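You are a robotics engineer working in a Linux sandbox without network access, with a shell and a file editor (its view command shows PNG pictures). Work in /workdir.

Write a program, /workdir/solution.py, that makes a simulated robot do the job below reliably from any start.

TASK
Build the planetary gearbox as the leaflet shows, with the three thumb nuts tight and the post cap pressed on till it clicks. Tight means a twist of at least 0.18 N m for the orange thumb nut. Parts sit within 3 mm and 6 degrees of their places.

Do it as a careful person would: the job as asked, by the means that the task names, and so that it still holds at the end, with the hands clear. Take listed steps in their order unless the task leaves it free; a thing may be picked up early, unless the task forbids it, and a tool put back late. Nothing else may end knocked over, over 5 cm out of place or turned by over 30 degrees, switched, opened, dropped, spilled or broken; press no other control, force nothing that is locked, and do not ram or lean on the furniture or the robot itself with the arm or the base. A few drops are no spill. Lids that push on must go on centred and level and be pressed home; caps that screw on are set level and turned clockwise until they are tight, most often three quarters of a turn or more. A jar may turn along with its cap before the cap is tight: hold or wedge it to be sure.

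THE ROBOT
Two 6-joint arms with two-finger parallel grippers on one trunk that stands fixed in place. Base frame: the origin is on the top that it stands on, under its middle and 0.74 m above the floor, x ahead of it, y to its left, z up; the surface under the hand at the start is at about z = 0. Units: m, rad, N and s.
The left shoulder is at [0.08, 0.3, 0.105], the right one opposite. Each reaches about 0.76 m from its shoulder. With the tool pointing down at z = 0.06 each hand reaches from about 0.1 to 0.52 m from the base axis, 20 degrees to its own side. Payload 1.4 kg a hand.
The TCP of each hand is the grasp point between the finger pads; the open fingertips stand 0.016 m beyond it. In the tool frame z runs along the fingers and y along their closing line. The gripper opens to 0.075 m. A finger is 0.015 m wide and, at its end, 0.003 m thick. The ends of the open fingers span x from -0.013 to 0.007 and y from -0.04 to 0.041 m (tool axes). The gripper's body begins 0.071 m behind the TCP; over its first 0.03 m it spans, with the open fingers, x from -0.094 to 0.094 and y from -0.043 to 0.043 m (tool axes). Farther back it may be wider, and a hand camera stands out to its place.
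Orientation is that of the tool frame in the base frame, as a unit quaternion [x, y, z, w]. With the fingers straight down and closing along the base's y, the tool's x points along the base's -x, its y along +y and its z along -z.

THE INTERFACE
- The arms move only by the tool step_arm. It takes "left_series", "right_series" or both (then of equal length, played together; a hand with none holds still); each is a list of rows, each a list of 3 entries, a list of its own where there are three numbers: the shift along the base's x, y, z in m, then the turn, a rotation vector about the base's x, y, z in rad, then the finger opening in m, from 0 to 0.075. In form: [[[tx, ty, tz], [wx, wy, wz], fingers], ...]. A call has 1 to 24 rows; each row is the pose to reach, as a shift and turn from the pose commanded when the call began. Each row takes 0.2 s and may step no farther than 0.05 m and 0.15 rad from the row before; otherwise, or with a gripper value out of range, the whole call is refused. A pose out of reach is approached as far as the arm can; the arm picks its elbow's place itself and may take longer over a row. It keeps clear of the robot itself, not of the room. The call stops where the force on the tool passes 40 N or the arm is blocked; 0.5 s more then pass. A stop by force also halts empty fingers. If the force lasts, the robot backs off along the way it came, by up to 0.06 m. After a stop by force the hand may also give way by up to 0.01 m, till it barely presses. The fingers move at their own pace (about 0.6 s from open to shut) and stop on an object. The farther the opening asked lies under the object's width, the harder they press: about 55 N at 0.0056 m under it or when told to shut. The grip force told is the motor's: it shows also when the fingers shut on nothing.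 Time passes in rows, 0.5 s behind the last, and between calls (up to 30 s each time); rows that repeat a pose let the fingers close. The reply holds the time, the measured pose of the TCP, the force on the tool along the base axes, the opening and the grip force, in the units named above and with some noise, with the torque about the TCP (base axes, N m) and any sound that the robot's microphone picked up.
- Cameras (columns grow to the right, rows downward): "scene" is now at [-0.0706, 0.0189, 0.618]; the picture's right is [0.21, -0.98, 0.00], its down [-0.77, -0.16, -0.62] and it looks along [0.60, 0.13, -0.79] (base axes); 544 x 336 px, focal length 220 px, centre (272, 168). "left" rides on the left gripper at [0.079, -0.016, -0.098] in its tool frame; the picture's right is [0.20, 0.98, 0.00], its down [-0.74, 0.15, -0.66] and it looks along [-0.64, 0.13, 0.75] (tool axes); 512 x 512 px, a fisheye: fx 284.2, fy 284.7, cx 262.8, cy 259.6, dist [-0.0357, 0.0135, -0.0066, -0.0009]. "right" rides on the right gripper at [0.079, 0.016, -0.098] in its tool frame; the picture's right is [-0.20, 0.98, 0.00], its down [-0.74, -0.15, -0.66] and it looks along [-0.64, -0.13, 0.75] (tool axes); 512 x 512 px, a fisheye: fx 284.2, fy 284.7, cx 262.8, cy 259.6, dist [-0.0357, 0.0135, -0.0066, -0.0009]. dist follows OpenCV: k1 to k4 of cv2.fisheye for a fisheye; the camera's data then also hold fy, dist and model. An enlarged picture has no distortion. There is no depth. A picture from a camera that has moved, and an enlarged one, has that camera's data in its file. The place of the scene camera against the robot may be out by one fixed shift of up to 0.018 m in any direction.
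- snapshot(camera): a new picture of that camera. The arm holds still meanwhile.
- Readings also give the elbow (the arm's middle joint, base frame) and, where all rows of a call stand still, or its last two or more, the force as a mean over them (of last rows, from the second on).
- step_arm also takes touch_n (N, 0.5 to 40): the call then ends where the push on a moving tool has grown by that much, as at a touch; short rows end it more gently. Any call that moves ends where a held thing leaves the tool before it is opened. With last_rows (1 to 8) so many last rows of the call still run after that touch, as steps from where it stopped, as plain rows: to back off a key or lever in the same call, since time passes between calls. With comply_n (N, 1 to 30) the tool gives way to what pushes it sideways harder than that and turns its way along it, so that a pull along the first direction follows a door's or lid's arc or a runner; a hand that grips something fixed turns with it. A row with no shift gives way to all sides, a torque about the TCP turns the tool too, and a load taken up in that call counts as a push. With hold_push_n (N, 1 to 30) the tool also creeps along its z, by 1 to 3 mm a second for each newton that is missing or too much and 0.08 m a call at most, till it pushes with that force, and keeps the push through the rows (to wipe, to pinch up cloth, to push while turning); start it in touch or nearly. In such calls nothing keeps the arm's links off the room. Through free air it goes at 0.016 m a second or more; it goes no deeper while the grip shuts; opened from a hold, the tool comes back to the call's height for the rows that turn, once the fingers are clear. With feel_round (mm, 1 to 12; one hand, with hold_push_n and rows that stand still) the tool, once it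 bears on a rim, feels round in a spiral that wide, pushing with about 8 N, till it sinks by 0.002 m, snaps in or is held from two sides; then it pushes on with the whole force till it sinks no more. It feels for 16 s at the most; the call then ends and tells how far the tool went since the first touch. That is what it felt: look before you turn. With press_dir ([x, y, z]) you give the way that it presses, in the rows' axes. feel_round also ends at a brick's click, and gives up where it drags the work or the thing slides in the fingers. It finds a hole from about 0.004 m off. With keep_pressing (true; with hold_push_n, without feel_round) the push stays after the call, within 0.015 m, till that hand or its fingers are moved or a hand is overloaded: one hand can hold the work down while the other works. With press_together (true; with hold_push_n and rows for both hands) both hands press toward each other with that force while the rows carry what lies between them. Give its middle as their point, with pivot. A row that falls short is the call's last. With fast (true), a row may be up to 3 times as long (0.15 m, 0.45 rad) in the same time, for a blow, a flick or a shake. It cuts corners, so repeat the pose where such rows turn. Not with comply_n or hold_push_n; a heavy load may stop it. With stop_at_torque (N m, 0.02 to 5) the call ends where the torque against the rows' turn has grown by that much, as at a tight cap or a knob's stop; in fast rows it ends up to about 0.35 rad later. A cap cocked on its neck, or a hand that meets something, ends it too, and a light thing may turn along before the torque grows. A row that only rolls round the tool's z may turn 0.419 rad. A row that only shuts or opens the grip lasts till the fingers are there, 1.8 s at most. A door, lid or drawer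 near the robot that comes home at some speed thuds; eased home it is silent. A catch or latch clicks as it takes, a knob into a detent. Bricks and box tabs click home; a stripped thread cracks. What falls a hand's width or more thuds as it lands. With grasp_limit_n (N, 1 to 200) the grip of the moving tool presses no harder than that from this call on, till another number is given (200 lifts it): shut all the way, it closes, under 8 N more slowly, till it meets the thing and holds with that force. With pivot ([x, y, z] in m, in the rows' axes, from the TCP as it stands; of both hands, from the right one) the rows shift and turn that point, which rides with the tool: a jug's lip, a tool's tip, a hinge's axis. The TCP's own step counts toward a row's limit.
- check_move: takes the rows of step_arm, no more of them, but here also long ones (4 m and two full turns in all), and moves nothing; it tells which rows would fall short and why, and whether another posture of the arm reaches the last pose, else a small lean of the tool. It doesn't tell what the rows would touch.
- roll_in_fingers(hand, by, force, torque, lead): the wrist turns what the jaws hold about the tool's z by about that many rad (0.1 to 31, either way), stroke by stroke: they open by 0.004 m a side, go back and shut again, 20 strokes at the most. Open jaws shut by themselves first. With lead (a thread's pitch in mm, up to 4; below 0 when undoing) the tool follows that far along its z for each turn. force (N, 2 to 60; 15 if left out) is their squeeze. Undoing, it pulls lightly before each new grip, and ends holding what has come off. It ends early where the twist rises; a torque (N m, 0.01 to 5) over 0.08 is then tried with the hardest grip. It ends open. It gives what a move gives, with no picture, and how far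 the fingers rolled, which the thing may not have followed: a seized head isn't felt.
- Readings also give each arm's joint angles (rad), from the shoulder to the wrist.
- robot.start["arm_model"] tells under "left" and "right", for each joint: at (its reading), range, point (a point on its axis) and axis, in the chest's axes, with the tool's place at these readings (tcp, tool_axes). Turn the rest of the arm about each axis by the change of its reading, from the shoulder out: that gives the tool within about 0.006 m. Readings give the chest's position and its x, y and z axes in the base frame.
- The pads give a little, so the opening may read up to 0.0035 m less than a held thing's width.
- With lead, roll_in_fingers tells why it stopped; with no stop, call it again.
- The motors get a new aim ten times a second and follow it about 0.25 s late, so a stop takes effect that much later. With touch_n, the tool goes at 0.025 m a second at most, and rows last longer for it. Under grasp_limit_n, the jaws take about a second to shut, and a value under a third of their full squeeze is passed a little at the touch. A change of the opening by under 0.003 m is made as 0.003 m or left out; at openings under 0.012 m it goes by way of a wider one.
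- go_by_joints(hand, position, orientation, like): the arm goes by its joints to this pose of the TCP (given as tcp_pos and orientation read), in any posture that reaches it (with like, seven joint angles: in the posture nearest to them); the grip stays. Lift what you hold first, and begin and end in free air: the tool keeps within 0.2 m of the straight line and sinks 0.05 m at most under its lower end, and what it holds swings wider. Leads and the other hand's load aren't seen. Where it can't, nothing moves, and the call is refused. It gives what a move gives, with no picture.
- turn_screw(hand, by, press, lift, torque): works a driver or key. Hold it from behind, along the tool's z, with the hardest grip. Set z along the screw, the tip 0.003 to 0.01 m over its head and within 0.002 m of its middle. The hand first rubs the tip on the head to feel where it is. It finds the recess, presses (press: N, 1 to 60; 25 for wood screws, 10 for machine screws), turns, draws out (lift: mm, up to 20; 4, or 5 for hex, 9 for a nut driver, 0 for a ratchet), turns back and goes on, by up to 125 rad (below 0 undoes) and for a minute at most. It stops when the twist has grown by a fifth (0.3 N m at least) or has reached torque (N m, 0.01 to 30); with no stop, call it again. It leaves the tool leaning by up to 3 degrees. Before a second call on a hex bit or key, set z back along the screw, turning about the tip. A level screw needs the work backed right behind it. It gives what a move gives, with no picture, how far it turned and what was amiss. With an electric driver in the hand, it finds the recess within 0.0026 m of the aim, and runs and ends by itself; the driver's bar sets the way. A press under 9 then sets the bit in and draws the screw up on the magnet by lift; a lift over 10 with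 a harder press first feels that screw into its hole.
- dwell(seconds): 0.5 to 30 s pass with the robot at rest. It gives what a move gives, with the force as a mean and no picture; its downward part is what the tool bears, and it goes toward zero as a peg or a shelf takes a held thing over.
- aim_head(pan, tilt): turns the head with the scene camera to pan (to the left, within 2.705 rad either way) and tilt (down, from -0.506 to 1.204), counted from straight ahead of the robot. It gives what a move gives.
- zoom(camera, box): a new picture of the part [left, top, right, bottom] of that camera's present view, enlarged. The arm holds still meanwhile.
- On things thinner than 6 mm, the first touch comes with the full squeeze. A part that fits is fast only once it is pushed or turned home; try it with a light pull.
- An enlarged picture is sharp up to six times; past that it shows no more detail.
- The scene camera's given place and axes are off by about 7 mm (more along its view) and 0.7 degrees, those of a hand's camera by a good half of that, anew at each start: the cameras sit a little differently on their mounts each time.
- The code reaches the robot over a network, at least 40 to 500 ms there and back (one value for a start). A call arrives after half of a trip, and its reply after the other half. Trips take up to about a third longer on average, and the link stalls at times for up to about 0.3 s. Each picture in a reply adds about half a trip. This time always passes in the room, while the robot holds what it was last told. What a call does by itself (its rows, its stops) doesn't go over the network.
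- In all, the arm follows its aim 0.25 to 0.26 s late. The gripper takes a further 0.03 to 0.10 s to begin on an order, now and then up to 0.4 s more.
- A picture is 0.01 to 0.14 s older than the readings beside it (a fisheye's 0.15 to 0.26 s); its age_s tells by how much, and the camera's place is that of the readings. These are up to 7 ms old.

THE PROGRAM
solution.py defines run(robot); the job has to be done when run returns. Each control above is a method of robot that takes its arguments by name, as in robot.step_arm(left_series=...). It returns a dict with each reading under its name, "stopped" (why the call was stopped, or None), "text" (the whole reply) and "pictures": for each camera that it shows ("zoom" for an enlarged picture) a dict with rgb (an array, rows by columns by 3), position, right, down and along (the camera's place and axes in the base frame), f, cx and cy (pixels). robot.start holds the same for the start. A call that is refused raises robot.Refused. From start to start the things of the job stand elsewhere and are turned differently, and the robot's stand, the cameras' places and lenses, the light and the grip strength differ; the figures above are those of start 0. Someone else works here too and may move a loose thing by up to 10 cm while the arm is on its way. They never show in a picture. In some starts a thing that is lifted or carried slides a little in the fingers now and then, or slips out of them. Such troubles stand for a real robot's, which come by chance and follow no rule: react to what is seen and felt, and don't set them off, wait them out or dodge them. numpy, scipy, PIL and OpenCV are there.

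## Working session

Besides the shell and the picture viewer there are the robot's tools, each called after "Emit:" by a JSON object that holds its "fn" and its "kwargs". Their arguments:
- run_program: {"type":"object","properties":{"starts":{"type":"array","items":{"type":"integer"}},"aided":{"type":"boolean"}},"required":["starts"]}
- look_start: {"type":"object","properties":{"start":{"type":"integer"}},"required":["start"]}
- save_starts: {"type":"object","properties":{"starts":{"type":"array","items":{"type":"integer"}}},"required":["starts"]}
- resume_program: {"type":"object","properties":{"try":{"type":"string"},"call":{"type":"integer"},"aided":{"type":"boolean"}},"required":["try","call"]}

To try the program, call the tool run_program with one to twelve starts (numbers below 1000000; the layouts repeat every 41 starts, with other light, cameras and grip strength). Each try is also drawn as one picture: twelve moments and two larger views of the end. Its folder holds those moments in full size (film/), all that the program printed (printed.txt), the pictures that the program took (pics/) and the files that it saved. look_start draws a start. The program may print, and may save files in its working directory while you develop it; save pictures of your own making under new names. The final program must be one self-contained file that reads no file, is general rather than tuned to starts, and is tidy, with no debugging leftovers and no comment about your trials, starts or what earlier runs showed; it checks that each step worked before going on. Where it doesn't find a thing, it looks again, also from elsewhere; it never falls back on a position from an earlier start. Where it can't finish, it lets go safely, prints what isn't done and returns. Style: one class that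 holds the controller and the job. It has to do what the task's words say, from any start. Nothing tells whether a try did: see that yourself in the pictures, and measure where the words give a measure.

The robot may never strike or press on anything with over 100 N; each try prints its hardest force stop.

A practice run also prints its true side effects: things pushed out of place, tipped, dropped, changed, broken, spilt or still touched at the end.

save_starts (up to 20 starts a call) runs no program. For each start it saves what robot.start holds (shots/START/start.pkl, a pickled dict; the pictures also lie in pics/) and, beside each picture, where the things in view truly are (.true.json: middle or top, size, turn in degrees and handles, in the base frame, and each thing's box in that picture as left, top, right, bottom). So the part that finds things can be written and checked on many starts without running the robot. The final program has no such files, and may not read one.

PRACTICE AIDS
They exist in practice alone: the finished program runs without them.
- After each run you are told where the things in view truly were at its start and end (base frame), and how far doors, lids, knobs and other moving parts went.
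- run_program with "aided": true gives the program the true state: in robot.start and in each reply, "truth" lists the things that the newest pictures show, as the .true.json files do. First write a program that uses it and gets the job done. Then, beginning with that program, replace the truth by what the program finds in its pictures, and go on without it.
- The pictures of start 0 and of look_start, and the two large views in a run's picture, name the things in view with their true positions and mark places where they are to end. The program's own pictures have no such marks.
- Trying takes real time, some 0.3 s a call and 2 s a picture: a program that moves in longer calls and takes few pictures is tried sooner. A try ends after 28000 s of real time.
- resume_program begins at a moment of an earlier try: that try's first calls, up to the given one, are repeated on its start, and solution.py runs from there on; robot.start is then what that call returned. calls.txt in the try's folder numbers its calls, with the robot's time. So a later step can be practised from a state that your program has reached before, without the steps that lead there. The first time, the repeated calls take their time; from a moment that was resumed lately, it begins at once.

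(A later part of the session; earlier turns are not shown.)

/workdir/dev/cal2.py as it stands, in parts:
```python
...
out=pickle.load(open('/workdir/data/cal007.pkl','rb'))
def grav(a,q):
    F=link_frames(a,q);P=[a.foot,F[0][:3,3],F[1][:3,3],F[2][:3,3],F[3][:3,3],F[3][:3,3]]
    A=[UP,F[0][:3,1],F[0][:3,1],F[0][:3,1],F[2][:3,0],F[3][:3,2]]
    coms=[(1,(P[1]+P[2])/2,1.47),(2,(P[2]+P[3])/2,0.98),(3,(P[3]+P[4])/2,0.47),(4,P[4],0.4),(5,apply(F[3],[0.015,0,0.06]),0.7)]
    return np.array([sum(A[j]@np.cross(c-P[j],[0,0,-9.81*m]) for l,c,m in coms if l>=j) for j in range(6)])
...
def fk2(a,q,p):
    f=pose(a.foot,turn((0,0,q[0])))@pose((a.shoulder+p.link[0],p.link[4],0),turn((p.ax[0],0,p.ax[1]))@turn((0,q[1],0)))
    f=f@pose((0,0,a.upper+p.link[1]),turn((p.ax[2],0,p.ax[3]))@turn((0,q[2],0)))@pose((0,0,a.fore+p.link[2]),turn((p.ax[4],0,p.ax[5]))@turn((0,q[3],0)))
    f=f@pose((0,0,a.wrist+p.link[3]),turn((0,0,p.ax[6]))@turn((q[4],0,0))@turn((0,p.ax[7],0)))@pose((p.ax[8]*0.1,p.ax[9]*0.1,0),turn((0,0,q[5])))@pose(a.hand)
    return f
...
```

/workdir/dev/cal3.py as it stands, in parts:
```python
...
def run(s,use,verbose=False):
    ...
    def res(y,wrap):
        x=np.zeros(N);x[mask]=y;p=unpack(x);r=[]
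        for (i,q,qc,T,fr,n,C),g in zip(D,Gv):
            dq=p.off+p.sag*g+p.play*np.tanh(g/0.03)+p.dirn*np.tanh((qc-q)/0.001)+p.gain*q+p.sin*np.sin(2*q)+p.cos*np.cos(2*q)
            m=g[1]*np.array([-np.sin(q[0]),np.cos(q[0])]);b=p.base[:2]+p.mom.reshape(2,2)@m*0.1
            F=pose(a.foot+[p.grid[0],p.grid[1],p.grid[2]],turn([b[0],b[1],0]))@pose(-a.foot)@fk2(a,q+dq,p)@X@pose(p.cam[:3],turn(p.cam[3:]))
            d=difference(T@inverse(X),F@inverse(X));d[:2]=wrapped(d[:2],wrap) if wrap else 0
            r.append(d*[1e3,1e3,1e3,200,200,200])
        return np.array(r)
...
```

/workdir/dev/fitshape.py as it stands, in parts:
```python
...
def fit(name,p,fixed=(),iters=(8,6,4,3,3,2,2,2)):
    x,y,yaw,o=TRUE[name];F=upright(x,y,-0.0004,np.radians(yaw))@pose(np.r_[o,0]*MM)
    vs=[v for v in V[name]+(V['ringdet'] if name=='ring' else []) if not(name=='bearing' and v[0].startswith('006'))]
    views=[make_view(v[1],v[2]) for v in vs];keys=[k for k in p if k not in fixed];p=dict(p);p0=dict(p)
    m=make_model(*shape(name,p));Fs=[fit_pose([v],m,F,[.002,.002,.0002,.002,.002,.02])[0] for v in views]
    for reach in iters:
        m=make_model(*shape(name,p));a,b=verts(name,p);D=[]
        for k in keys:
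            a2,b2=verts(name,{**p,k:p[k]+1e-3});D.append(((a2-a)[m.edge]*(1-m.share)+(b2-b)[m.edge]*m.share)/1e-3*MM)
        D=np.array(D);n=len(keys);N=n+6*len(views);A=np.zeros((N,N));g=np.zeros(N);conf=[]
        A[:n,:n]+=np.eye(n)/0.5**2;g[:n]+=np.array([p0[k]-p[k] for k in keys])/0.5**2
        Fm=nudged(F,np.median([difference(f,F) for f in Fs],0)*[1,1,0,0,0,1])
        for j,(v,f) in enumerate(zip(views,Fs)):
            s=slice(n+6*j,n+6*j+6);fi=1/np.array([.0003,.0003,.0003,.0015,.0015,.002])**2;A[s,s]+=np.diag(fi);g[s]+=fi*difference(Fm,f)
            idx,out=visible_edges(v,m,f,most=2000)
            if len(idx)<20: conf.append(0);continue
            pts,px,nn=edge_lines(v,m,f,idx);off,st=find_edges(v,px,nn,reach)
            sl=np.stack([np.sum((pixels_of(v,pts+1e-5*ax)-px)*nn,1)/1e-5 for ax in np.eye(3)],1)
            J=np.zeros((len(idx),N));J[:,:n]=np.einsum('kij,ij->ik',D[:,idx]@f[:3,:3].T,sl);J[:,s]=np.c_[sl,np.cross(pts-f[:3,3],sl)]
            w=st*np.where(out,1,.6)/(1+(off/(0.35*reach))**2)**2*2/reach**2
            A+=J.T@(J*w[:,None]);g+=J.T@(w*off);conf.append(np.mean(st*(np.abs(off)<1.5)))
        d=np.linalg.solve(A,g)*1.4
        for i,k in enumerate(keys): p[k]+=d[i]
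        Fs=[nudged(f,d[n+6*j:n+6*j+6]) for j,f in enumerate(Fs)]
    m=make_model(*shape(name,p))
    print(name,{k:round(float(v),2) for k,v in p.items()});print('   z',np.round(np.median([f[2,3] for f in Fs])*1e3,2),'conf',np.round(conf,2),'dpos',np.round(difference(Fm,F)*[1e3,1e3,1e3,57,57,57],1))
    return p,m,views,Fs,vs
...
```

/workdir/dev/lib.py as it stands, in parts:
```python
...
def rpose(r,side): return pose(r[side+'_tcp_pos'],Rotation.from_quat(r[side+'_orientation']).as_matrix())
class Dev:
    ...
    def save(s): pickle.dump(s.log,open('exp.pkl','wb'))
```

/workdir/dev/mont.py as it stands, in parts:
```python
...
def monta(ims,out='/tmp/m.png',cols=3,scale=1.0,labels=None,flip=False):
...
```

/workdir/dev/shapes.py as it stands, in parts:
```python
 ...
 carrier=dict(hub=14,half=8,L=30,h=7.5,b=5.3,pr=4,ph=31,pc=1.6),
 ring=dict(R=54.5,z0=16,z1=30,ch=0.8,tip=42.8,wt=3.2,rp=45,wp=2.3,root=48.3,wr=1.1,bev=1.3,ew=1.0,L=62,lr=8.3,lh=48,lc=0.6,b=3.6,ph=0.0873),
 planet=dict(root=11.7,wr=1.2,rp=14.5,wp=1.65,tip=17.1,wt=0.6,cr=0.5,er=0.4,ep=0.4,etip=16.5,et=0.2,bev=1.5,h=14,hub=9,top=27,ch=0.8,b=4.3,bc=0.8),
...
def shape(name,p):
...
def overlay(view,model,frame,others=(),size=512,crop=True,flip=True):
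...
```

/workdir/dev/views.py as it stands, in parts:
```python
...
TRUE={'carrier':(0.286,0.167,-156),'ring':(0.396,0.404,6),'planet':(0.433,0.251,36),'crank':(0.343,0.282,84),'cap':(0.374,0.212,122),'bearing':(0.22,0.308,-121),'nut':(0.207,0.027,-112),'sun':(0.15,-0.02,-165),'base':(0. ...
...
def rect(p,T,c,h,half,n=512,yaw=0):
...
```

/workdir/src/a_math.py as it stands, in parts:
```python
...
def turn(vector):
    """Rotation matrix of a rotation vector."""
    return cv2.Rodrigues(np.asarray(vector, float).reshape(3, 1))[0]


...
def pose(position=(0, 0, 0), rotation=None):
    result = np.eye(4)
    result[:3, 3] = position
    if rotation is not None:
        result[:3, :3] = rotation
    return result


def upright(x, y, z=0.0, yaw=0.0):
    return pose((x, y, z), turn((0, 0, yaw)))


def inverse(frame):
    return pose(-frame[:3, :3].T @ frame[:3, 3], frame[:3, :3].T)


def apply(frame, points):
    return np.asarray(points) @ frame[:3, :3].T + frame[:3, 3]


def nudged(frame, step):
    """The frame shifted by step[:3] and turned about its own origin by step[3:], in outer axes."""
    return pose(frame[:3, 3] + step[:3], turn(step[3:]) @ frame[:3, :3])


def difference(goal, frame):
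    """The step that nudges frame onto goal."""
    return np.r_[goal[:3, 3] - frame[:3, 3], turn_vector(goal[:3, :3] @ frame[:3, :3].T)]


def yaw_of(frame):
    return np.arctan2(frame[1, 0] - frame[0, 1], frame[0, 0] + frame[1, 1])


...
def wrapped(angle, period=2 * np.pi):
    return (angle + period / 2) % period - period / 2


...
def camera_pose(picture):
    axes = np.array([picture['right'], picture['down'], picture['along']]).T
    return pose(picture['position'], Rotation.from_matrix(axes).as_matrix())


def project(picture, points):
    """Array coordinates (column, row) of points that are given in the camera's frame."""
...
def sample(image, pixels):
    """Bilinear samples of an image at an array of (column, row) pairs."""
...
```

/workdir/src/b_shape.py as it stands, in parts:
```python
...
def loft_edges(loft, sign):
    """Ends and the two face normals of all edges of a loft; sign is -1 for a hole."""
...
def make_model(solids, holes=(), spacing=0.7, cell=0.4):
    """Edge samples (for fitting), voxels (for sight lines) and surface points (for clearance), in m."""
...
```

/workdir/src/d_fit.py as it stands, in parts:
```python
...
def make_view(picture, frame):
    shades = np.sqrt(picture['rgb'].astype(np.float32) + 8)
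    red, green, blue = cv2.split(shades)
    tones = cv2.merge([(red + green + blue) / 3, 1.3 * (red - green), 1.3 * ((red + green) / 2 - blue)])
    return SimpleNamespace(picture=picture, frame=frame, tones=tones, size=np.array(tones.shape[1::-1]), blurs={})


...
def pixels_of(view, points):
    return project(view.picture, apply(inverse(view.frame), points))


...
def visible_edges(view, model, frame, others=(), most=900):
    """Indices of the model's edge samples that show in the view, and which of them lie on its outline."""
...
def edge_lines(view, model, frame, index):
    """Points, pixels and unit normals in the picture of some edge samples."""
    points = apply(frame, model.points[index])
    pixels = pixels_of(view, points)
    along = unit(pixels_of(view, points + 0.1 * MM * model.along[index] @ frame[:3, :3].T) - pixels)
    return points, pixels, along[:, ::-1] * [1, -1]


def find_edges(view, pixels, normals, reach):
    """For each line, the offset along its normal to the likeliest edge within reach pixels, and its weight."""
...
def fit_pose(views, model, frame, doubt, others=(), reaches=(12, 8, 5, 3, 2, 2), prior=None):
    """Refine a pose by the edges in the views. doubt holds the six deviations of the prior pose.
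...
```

View /tmp/m.png

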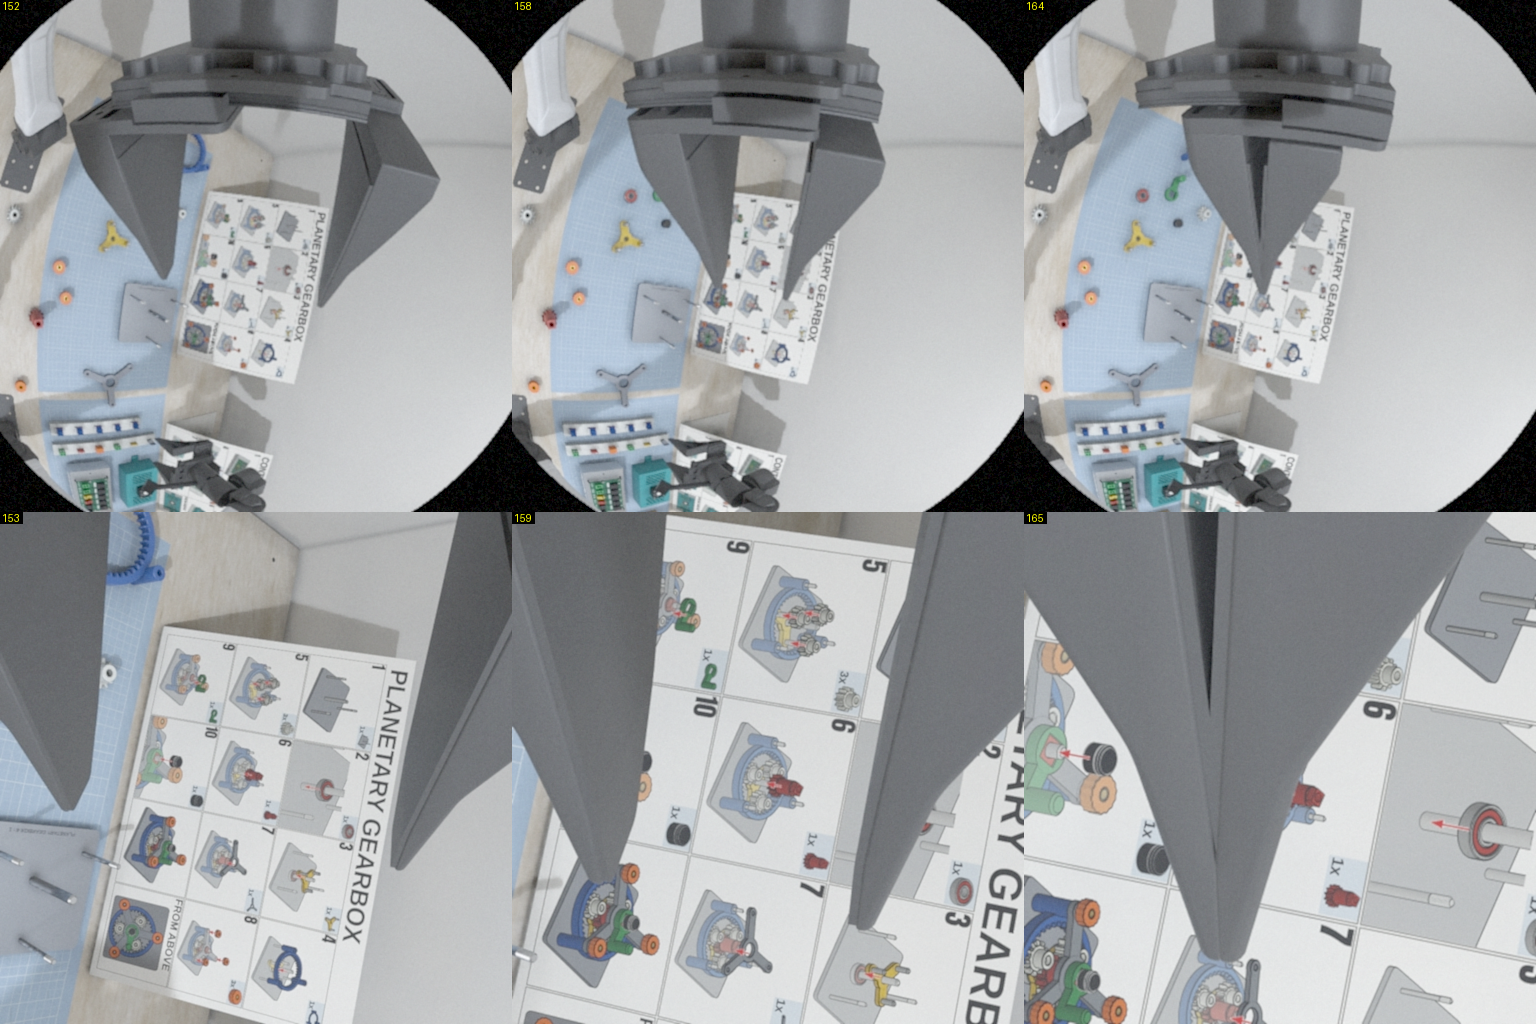

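```bash
cd /workdir; cat > /tmp/a.py <<'EOF'
exec(open('/workdir/dev/lib.py').read())
from mont import *
L=pickle.load(open('runs/006_start0/exp.pkl','rb'));st=L[0][2]
X=inverse(rpose(st,'left'))@camera_pose(st['pictures']['left'])@pose([-0.0008,0.0009,0.0011],turn([-0.007,-0.0168,0.0131]))
ims=[]
for i,w in ((152,.075),(153,.075),(156,.05)):
    p=list(L[i][2]['pictures'].values())[0]
    xs=np.arange(-0.08,0.02,0.00015);zs=np.arange(-0.10,0.025,0.00015)
    Xg,Zg=np.meshgrid(xs,zs);P=np.stack([Xg,np.full_like(Xg,w/2),Zg],-1)
    im=sample(p['rgb'],project(p,apply(inverse(X),P)));im=(255*(im/255.)**0.5).astype(np.uint8).copy()
    for x in np.arange(-0.08,0.02,0.01):
        for z in np.arange(-0.1,0.025,0.01): cv2.circle(im,(int((x-xs[0])/0.00015),int((z-zs[0])/0.00015)),3 if abs(x)<1e-6 or abs(z)<1e-6 else 1,(255,0,255),-1)
    ims.append(im)
monta(ims,'/tmp/m.png',3,scale=0.75)
EOF
python3 /tmp/a.py
```

```text
(no output)
```

View /tmp/m.png

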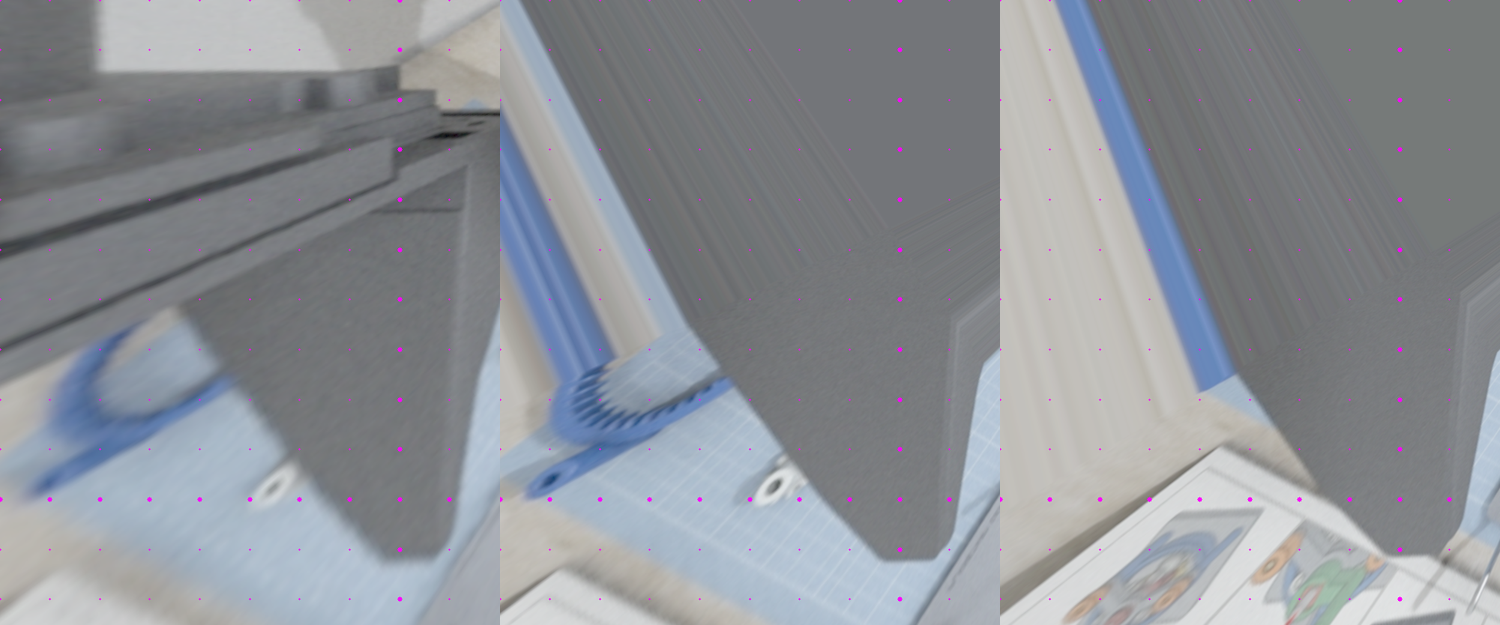

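```bash
cd /workdir; cat > dev/mkviews7.py <<'EOF'
exec(open('/workdir/dev/cal3.py').read().split("if __name__")[0])
V={}
for s in (0,5,7):
    L=pickle.load(open(f'/workdir/runs/007_start{s}/exp.pkl','rb'));a,X,D=out[s]
    r,p,Gv=run(s,['off','cam','grid','base','sag','dirn']);V[s]=[]
    for (i,q,qc,T,fr,n,C),g in zip(D,Gv):
        dq=p.off+p.sag*g+p.dirn*np.tanh((qc-q)/0.001)
        F=pose(a.foot+p.grid,turn([p.base[0],p.base[1],0]))@pose(-a.foot)@fk2(a,q+dq,p)@X@pose(p.cam[:3],turn(p.cam[3:]))
        T=T.copy();T[:2,3]=F[:2,3]+wrapped(T[:2,3]-F[:2,3],0.05)-p.grid[:2];F[:2,3]-=p.grid[:2]
        if i+1<len(L) and L[i+1][0]=='zoom': V[s].append((f'{s}.{i}',L[i+1][2]['pictures']['zoom'],T,F))
    print(s,len(V[s]))
pickle.dump(V,open('/workdir/data/views7.pkl','wb'))
EOF
python3 dev/mkviews7.py; cat > /tmp/a.py <<'EOF'
exec(open('/workdir/dev/lib.py').read())
from mont import *
V=pickle.load(open('/workdir/data/views7.pkl','rb'))
vs=V[5][:3]+V[7][:3]
monta([(255*(v[1]['rgb']/255.)**0.8).astype(np.uint8) for v in vs],'/tmp/m.png',3,labels=[v[0] for v in vs],flip=True)
EOF
python3 /tmp/a.py
```

```text
0 ['sag', 'dirn'] rms mm [0.3909 0.5156 0.25  ] deg [0.0747 0.063  0.0942]
0 14
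5 ['sag', 'dirn'] rms mm [0.4446 0.3517 0.1754] deg [0.0571 0.0696 0.1232]
5 11
7 ['sag', 'dirn'] rms mm [0.4718 0.3981 0.2984] deg [0.0772 0.0798 0.0997]
7 19
```

View /tmp/m.png

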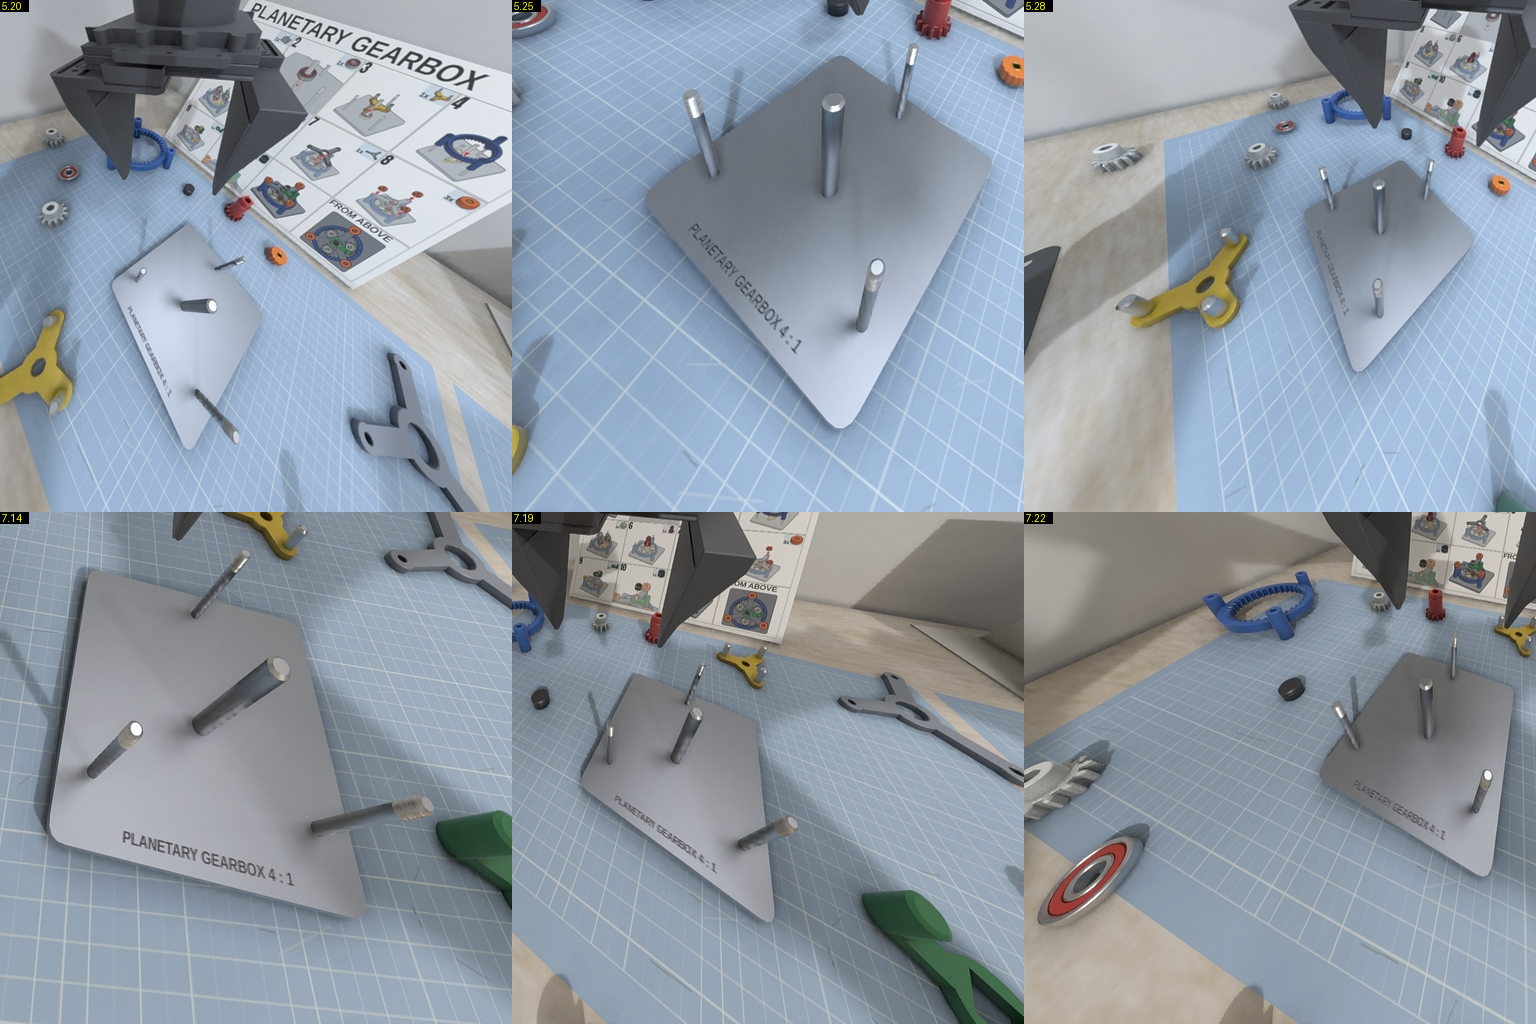

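```bash
cd /workdir; cat > dev/fitbase.py <<'EOF'
from shapes import *
import pickle,json
from mont import monta
V=pickle.load(open('/workdir/data/views7.pkl','rb'))
TR={0:(0.408,0.011,-179),5:(0.31,0.195,-98),7:(0.287,0.003,-95)}
def verts(name,p):
    s,h=shape(name,p);e=[loft_edges(l,1) for l in s+h]
    return np.concatenate([x[0] for x in e]),np.concatenate([x[1] for x in e])
name='base';p=dict(w=70,near=-58,far=76,cr=8,h=10,ch=0.6,pr=4.9,ph=89,pc=1.2,R=62,sr=3,sh=77.5,sc=0.8);p0=dict(p);keys=list(p)
m=make_model(*shape(name,p));views=[];Fs=[];grp=[]
for s in V:
    x,y,yaw=TR[s];F=upright(x,y,0,np.radians(yaw))@pose((0,-0.009,0))
    vs=[make_view(v[1],v[2]) for v in V[s]];best=None
    for dx in np.arange(-.02,.021,.01):
        for dy in np.arange(-.02,.021,.01):
            f,c=fit_pose(vs[:4],m,nudged(F,[dx,dy,0,0,0,0]),[.01,.01,.002,.001,.001,.02],reaches=(20,12,8,4))
            if best is None or c>best[1]: best=f,c
    f,c=fit_pose(vs,m,best[0],[.01,.01,.002,.001,.001,.02]);print(s,c,np.round(difference(f,F)*[1e3,1e3,1e3,57,57,57],2))
    views+=vs;Fs+=[f]*len(vs);grp+=[s]*len(vs)
grp=np.array(grp)
for reach in (6,4,4,3,3,2,2,2,2,2):
    m=make_model(*shape(name,p));a,b=verts(name,p);D=[]
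    for k in keys:
        a2,b2=verts(name,{**p,k:p[k]+1e-3});D.append(((a2-a)[m.edge]*(1-m.share)+(b2-b)[m.edge]*m.share)/1e-3*MM)
    D=np.array(D);n=len(keys);N=n+6*len(views);A=np.zeros((N,N));g=np.zeros(N);conf=[]
    A[:n,:n]+=np.eye(n)/1.**2;g[:n]+=np.array([p0[k]-p[k] for k in keys])/1.**2
    Fm={}
    for s in V:
        fs=[f for f,k in zip(Fs,grp) if k==s];f=nudged(fs[0],np.median([difference(f,fs[0]) for f in fs],0));Fm[s]=upright(*f[:3,3],yaw_of(f))
    for j,(v,f) in enumerate(zip(views,Fs)):
        s=slice(n+6*j,n+6*j+6);fi=1/np.array([.0003,.0003,.0003,.0015,.0015,.002])**2;A[s,s]+=np.diag(fi);g[s]+=fi*difference(Fm[grp[j]],f)
        idx,out=visible_edges(v,m,f,most=2000)
        pts,px,nn=edge_lines(v,m,f,idx);off,st=find_edges(v,px,nn,reach)
        sl=np.stack([np.sum((pixels_of(v,pts+1e-5*ax)-px)*nn,1)/1e-5 for ax in np.eye(3)],1)
        J=np.zeros((len(idx),N));J[:,:n]=np.einsum('kij,ij->ik',D[:,idx]@f[:3,:3].T,sl);J[:,s]=np.c_[sl,np.cross(pts-f[:3,3],sl)]
        w=st*np.where(out,1,.6)/(1+(off/(0.35*reach))**2)**2*2/reach**2
        A+=J.T@(J*w[:,None]);g+=J.T@(w*off);conf.append(np.mean(st*(np.abs(off)<1.5)))
    d=np.linalg.solve(A,g)*1.4
    for i,k in enumerate(keys): p[k]+=d[i]
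    Fs=[nudged(f,d[n+6*j:n+6*j+6]) for j,f in enumerate(Fs)]
print({k:round(float(v),2) for k,v in p.items()},np.round(np.mean(conf),2))
for s in V: print(s,np.round(Fm[s][:3,3]*1e3,1),np.round(np.std([difference(f,Fm[s]) for f,k in zip(Fs,grp) if k==s],0)*[1e3,1e3,1e3,57,57,57],2))
m=make_model(*shape(name,p));ks=[15,25]
monta([overlay(views[k],m,Fs[k],size=760) for k in ks],'/tmp/m.png',2)
EOF
cd dev; time python3 fitbase.py
```

```text
0 0.61409193 [16.09  4.36  0.59 -0.02 -0.07 -0.23]
5 0.6862662 [ 1.5   0.34  0.6   0.01 -0.02 -0.22]
7 0.64864385 [-8.03 -2.78  0.54 -0.02 -0.04 -0.27]
{'w': 70.26, 'near': -58.22, 'far': 76.25, 'cr': 7.45, 'h': 7.89, 'ch': -0.01, 'pr': 4.79, 'ph': 87.14, 'pc': 1.67, 'R': 62.18, 'sr': 2.76, 'sh': 76.02, 'sc': 0.85} 0.76
0 [424.4  24.2   1.5] [0.19 0.19 0.15 0.07 0.04 0.04]
5 [303.  196.8   1.3] [0.19 0.28 0.17 0.03 0.06 0.03]
7 [270.3   0.6   1.4] [0.16 0.28 0.18 0.05 0.05 0.02]
real	0m23.003s
user	0m31.911s
sys	0m0.656s
```

View /tmp/m.png

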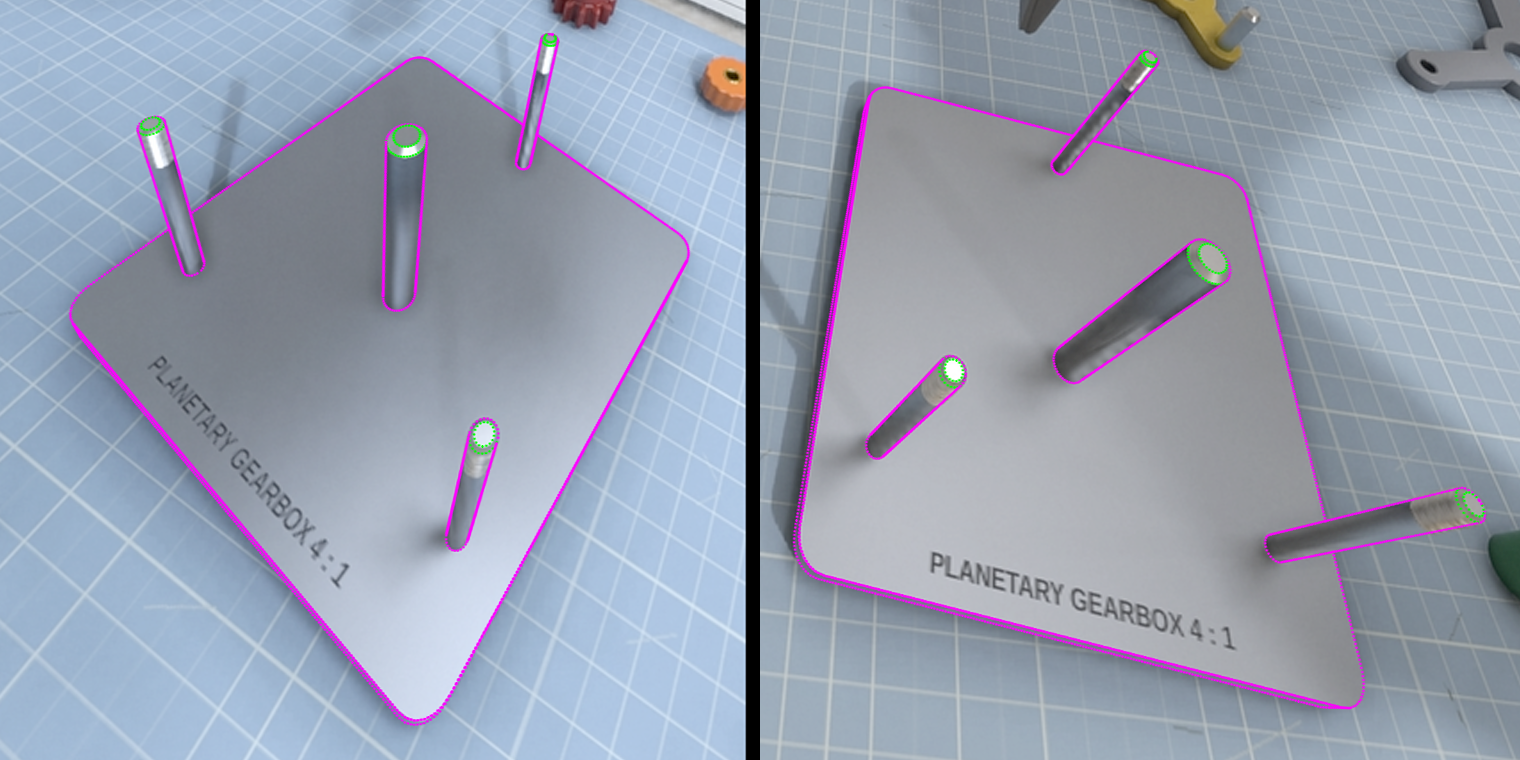

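```bash
cd /workdir; cat > /tmp/a.py <<'EOF'
src=open('/workdir/dev/cal3.py').read().split("if __name__")[0]
src=src.replace("d=difference(T@inverse(X)","T=T.copy();T[:3,3]+=(C[:3,3]-[.3,.1,0])*[p.mom2[0],p.mom2[1],(p.mom2[0]+p.mom2[1])/2];d=difference(T@inverse(X)")
exec(src)
for s in out: 
    r,p,G=run(s,['off','cam','grid','base','sag','dirn','mom2']);print(p.mom2)
    r,p,G=run(s,['off','cam','grid','base','sag','dirn','link']);print(p.link*1e3)
a=out[0][0];print(a)
EOF
python3 /tmp/a.py
```

```text
0 ['sag', 'dirn', 'mom2'] rms mm [0.3839 0.5112 0.2498] deg [0.0758 0.0625 0.0943]
[0.0015 0.0019]
0 ['sag', 'dirn', 'link'] rms mm [0.3683 0.4804 0.2363] deg [0.0726 0.0552 0.0946]
[ 2.2409 -0.5885 -0.7503 -2.59   -0.5002  0.    ]
5 ['sag', 'dirn', 'mom2'] rms mm [0.4234 0.3514 0.1713] deg [0.0578 0.0709 0.123 ]
[0.0035 0.0022]
5 ['sag', 'dirn', 'link'] rms mm [0.3714 0.3688 0.1775] deg [0.0502 0.0667 0.123 ]
[-0.8955 -1.4029  0.3833 -3.1322  0.6131  0.    ]
7 ['sag', 'dirn', 'mom2'] rms mm [0.4704 0.3888 0.2959] deg [0.0782 0.0798 0.0996]
[0.0021 0.0003]
7 ['sag', 'dirn', 'link'] rms mm [0.4466 0.3894 0.2983] deg [0.0744 0.074  0.1014]
[ 0.2503 -0.4329  0.1577 -2.3676  0.0385  0.    ]
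namespace(foot=array([0.0601, 0.2998, 0.1049]), shoulder=np.float64(0.020000249998437525), upper=np.float64(0.2640279151907995), fore=np.float64(0.25230808548280814), wrist=np.float64(0.0739500608848658), hand=array([ 0.044 , -0.0001,  0.1663]), low=array([-3.0194, -1.5359, -0.2051, -1.2959, -1.5359, -2.0595]), high=array([2.5831, 2.0595, 2.8143, 1.7759, 1.5359, 2.0595]))
```

```bash
cd /workdir; cat > /tmp/a.py <<'EOF'
import json,glob,numpy as np
parts=('gearbox base','sealed bearing','planet carrier','ring gear','planet gear','sun gear','three-armed cover','orange thumb nut','crank','post cap')
names=set()
for s in range(16):
    T={}
    for f in glob.glob(f'shots/{s}/pics/*.true.json'):
        d=json.load(open(f))
        for t in d['things']: T[(t['name'],tuple(t['centre']))]=t
    names|={k[0] for k in T}
    if s==0: print([k for k in d],{k[0] for k in T})
    b=[t for k,t in T.items() if k[0]=='gearbox base'][0]['centre']
    P=np.array([k[1] for k in T if any(w in k[0] for w in('bearing','carrier','gear','three-armed','thumb','crank','post cap'))])
    print(s,b[:2],len(P),'x',P[:,0].min(),P[:,0].max(),'y',P[:,1].min(),P[:,1].max(),[(t['name'][:12],t['centre'],t['size'],t['yaw']) for k,t in T.items() if 'leaflet' in k[0] or 'mat' in k[0] or 'wall' in k[0]][:2])
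EOF
python3 /tmp/a.py
```

```text
['time_s', 'things'] {'sealed bearing', 'three-armed cover', 'planet carrier', 'sun gear', 'post cap', 'ring gear', 'gearbox base', 'driver module', 'orange thumb nut', 'hand crank', 'planet gear', 'yellow fuse'}
0 [0.408, 0.011] 14 x 0.074 0.433 y -0.175 0.473 []
1 [0.266, 0.024] 14 x 0.097 0.399 y -0.232 0.356 []
2 [0.229, 0.104] 13 x 0.063 0.41 y -0.26 0.319 []
3 [0.304, 0.328] 14 x -0.004 0.44 y 0.031 0.602 []
4 [0.334, 0.249] 13 x 0.181 0.528 y -0.073 0.536 []
5 [0.31, 0.195] 14 x 0.078 0.467 y -0.064 0.54 []
6 [0.294, 0.044] 13 x 0.148 0.436 y -0.215 0.318 []
7 [0.287, 0.003] 14 x 0.13 0.451 y -0.26 0.306 []
8 [0.399, 0.025] 14 x 0.112 0.468 y -0.279 0.419 []
9 [0.372, 0.03] 14 x 0.127 0.481 y -0.282 0.366 []
10 [0.369, 0.276] 13 x 0.119 0.508 y -0.004 0.585 []
11 [0.432, 0.36] 14 x 0.108 0.538 y -0.081 0.572 []
12 [0.379, 0.14] 13 x 0.127 0.469 y -0.124 0.478 []
13 [0.33, 0.089] 14 x 0.096 0.485 y -0.225 0.415 []
14 [0.322, 0.262] 14 x 0.101 0.496 y 0.051 0.592 []
15 [0.333, 0.185] 14 x 0.145 0.494 y -0.079 0.473 []
```

```bash
cd /workdir; cat > /tmp/a.py <<'EOF'
exec(open('/workdir/dev/lib.py').read())
from mont import *
ims=[];S=(0,2,3,7,8,11,12,14)
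for s in S:
    st=pickle.load(open(f'shots/{s}/start.pkl','rb'));p=st['pictures']['scene']
    xs=np.arange(0.8,-0.2,-0.0027);ys=np.arange(0.95,-0.45,-0.0027)
    Y,X=np.meshgrid(ys,xs);P=np.stack([X,Y,0*X],-1)
    im=sample(p['rgb'],project(p,apply(inverse(camera_pose(p)),P))).copy()
    for x in np.arange(-.2,.81,.1):
        for y in np.arange(-.4,.95,.1): cv2.circle(im,(int((ys[0]-y)/.0027),int((xs[0]-x)/.0027)),2 if abs(x)<1e-6 or abs(y)<1e-6 else 1,(255,0,255),-1)
    ims.append(im)
monta(ims,'/tmp/m.png',3,labels=S)
EOF
python3 /tmp/a.py
```

```text
(no output)
```

View /tmp/m.png

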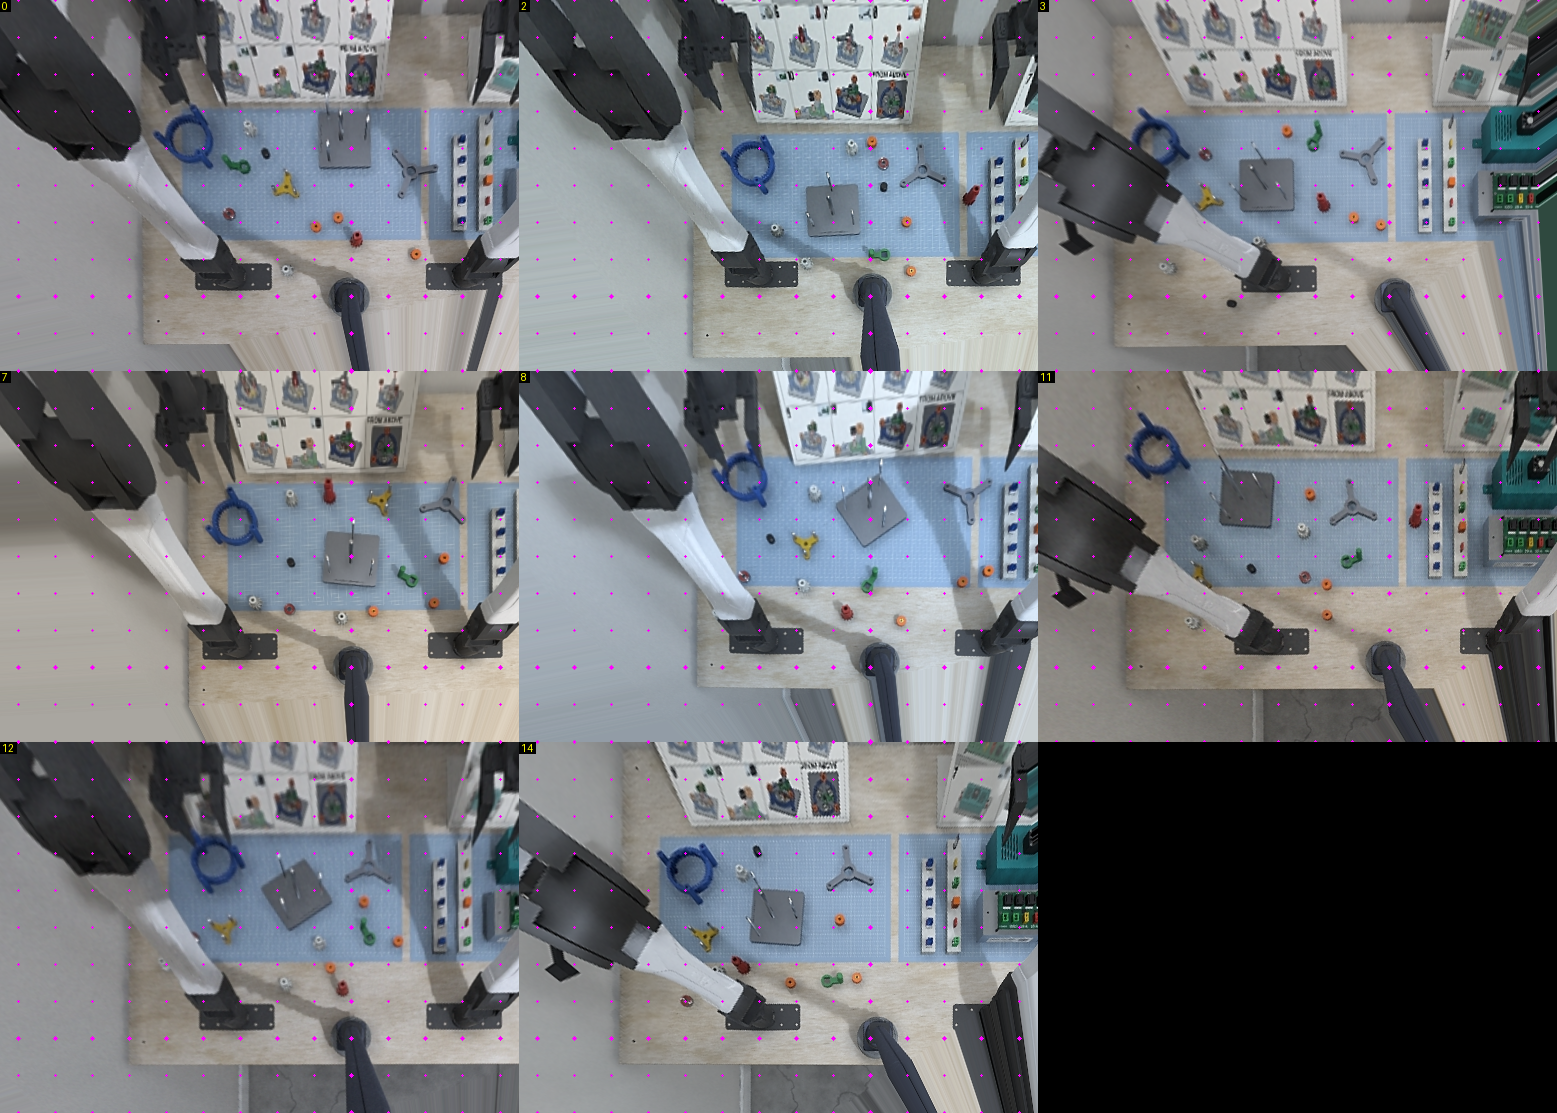

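```bash
cd /workdir; cat > /tmp/a.py <<'EOF'
exec(open('/workdir/dev/cal2.py').read().split("def run(")[0])
from PIL import Image,ImageDraw
im=Image.new('RGB',(1500,750),'white');dr=ImageDraw.Draw(im)
for r,s in enumerate(out):
    a,X,D=out[s];Q=np.array([d[1] for d in D]);C=np.array([d[2] for d in D]);dq=np.diff(C,axis=0);lag=(C-Q)[1:];G=np.array([grav(a,q) for q in Q])[1:]
    for j in range(6):
        ok=np.abs(dq[:,j])>0.02;A=np.c_[np.ones(len(dq)),np.sign(dq[:,j])][ok];x=np.linalg.lstsq(A,lag[ok,j],rcond=None)[0]
        print(s,j,'bias %.4f play %.4f res %.4f'%(x[0],x[1],(A@x-lag[ok,j]).std()),end=' | ' if j%3<2 else '\n')
        cx,cy=125+250*j,125+250*r;dr.line([cx-120,cy,cx+120,cy],fill='gray');dr.line([cx,cy-120,cx,cy+120],fill='gray')
        for u,v in zip(dq[:,j],lag[:,j]): x_,y_=cx+np.clip(u*150,-120,120),cy-v*8000;dr.ellipse([x_-2,y_-2,x_+2,y_+2],fill='red')
im.save('/tmp/m.png')
EOF
python3 /tmp/a.py
```

```text
0 0 bias -0.0001 play 0.0015 res 0.0027 | 0 1 bias 0.0012 play 0.0023 res 0.0043 | 0 2 bias -0.0010 play 0.0014 res 0.0072
0 3 bias -0.0007 play 0.0085 res 0.0056 | 0 4 bias -0.0004 play 0.0088 res 0.0028 | 0 5 bias -0.0004 play 0.0092 res 0.0030
5 0 bias 0.0009 play -0.0005 res 0.0038 | 5 1 bias 0.0013 play 0.0035 res 0.0052 | 5 2 bias -0.0016 play 0.0036 res 0.0066
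5 3 bias 0.0001 play 0.0085 res 0.0040 | 5 4 bias 0.0007 play 0.0084 res 0.0030 | 5 5 bias 0.0004 play 0.0114 res 0.0050
7 0 bias 0.0003 play 0.0009 res 0.0016 | 7 1 bias 0.0013 play 0.0037 res 0.0023 | 7 2 bias -0.0010 play 0.0027 res 0.0041
7 3 bias 0.0001 play 0.0073 res 0.0041 | 7 4 bias -0.0018 play 0.0087 res 0.0022 | 7 5 bias 0.0005 play 0.0110 res 0.0022
```

```bash
cd /workdir/dev; cat > /tmp/a.py <<'EOF'
import sys;sys.path.insert(0,'/workdir/dev')
from views import *
print([(v[0]) for v in V['ring']],[(v[0]) for v in V['ringdet']])
ims=[]
x,y,yaw=TRUE['ring'];c=np.array([x,y])+rv([0,0,np.radians(yaw)])[:2,:2]@[0,-0.008]
for nm,k in (('ring',0),('ring',-1),('ringdet',0)):
    i,z,T=V[nm][k][:3];ims.append(rect(z,T,c,0.0296,0.072,760,yaw=np.radians(yaw)))
monta(ims[:2],'/tmp/m.png',2)
EOF
python3 /tmp/a.py
```

```text
['004.26', '004.29', '004.32', '004.37', '006.16', '006.21', '006.26', '006.31', '006.36'] ['006.17', '006.22', '006.27', '006.32', '006.37']
```

View /tmp/m.png

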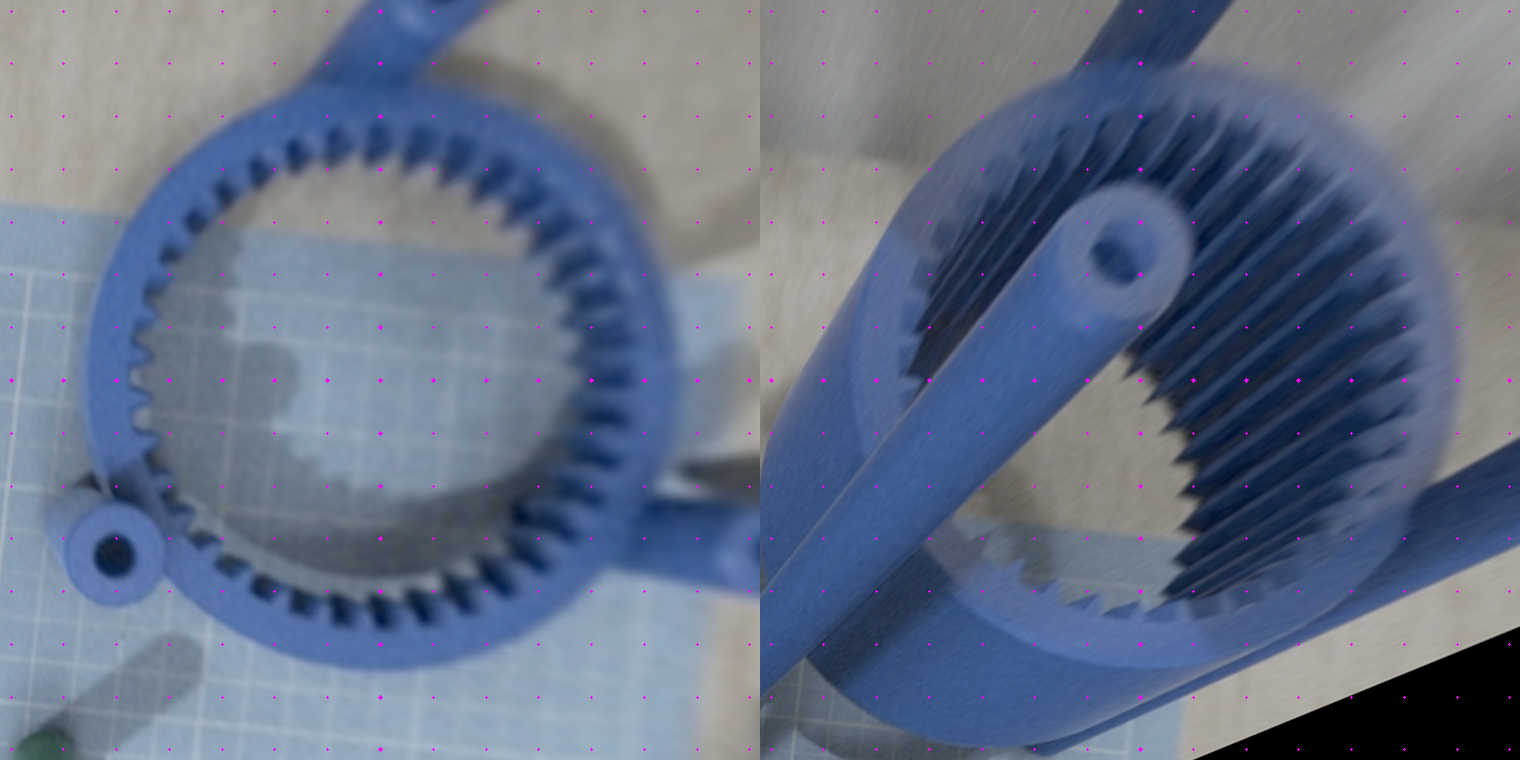

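```bash
cd /workdir/dev; sed -i 's/ring=dict(R=54.5,z0=16,z1=30,ch=0.8,tip=42.8,wt=3.2,rp=45,wp=2.3,root=48.3,wr=1.1,bev=1.3,ew=1.0,L=62,lr=8.3,lh=48,lc=0.6,b=3.6,ph=0.0873)/ring=dict(R=56,z0=17,z1=30,ch=0.8,tip=43,wt=3.0,rp=45,wp=2.1,root=48,wr=1.1,bev=1.5,ew=1.0,L=62,lr=8.4,lh=48,lc=0.6,b=3.35,ph=0.0)/' shapes.py; python3 - <<'EOF'
from fitshape import *
p,m,views,Fs,vs=fit('ring',P['ring'],fixed=('ph',))
monta([overlay(views[k],m,Fs[k],size=760) for k in (4,9)],'/tmp/m.png',2)
EOF
```

```text
ring {'R': 56.2, 'z0': 17.44, 'z1': 30.23, 'ch': 0.0, 'tip': 43.55, 'wt': 2.91, 'rp': 45.23, 'wp': 2.35, 'root': 48.04, 'wr': 1.26, 'bev': 1.11, 'ew': 0.53, 'L': 62.19, 'lr': 8.48, 'lh': 47.88, 'lc': 0.57, 'b': 3.34, 'ph': 0.0}
   z -0.26 conf [0.81 0.75 0.81 0.77 0.75 0.7  0.68 0.7  0.71 0.69 0.67 0.62 0.69 0.57] dpos [0.6 0.8 0.  0.  0.  0.3]
```

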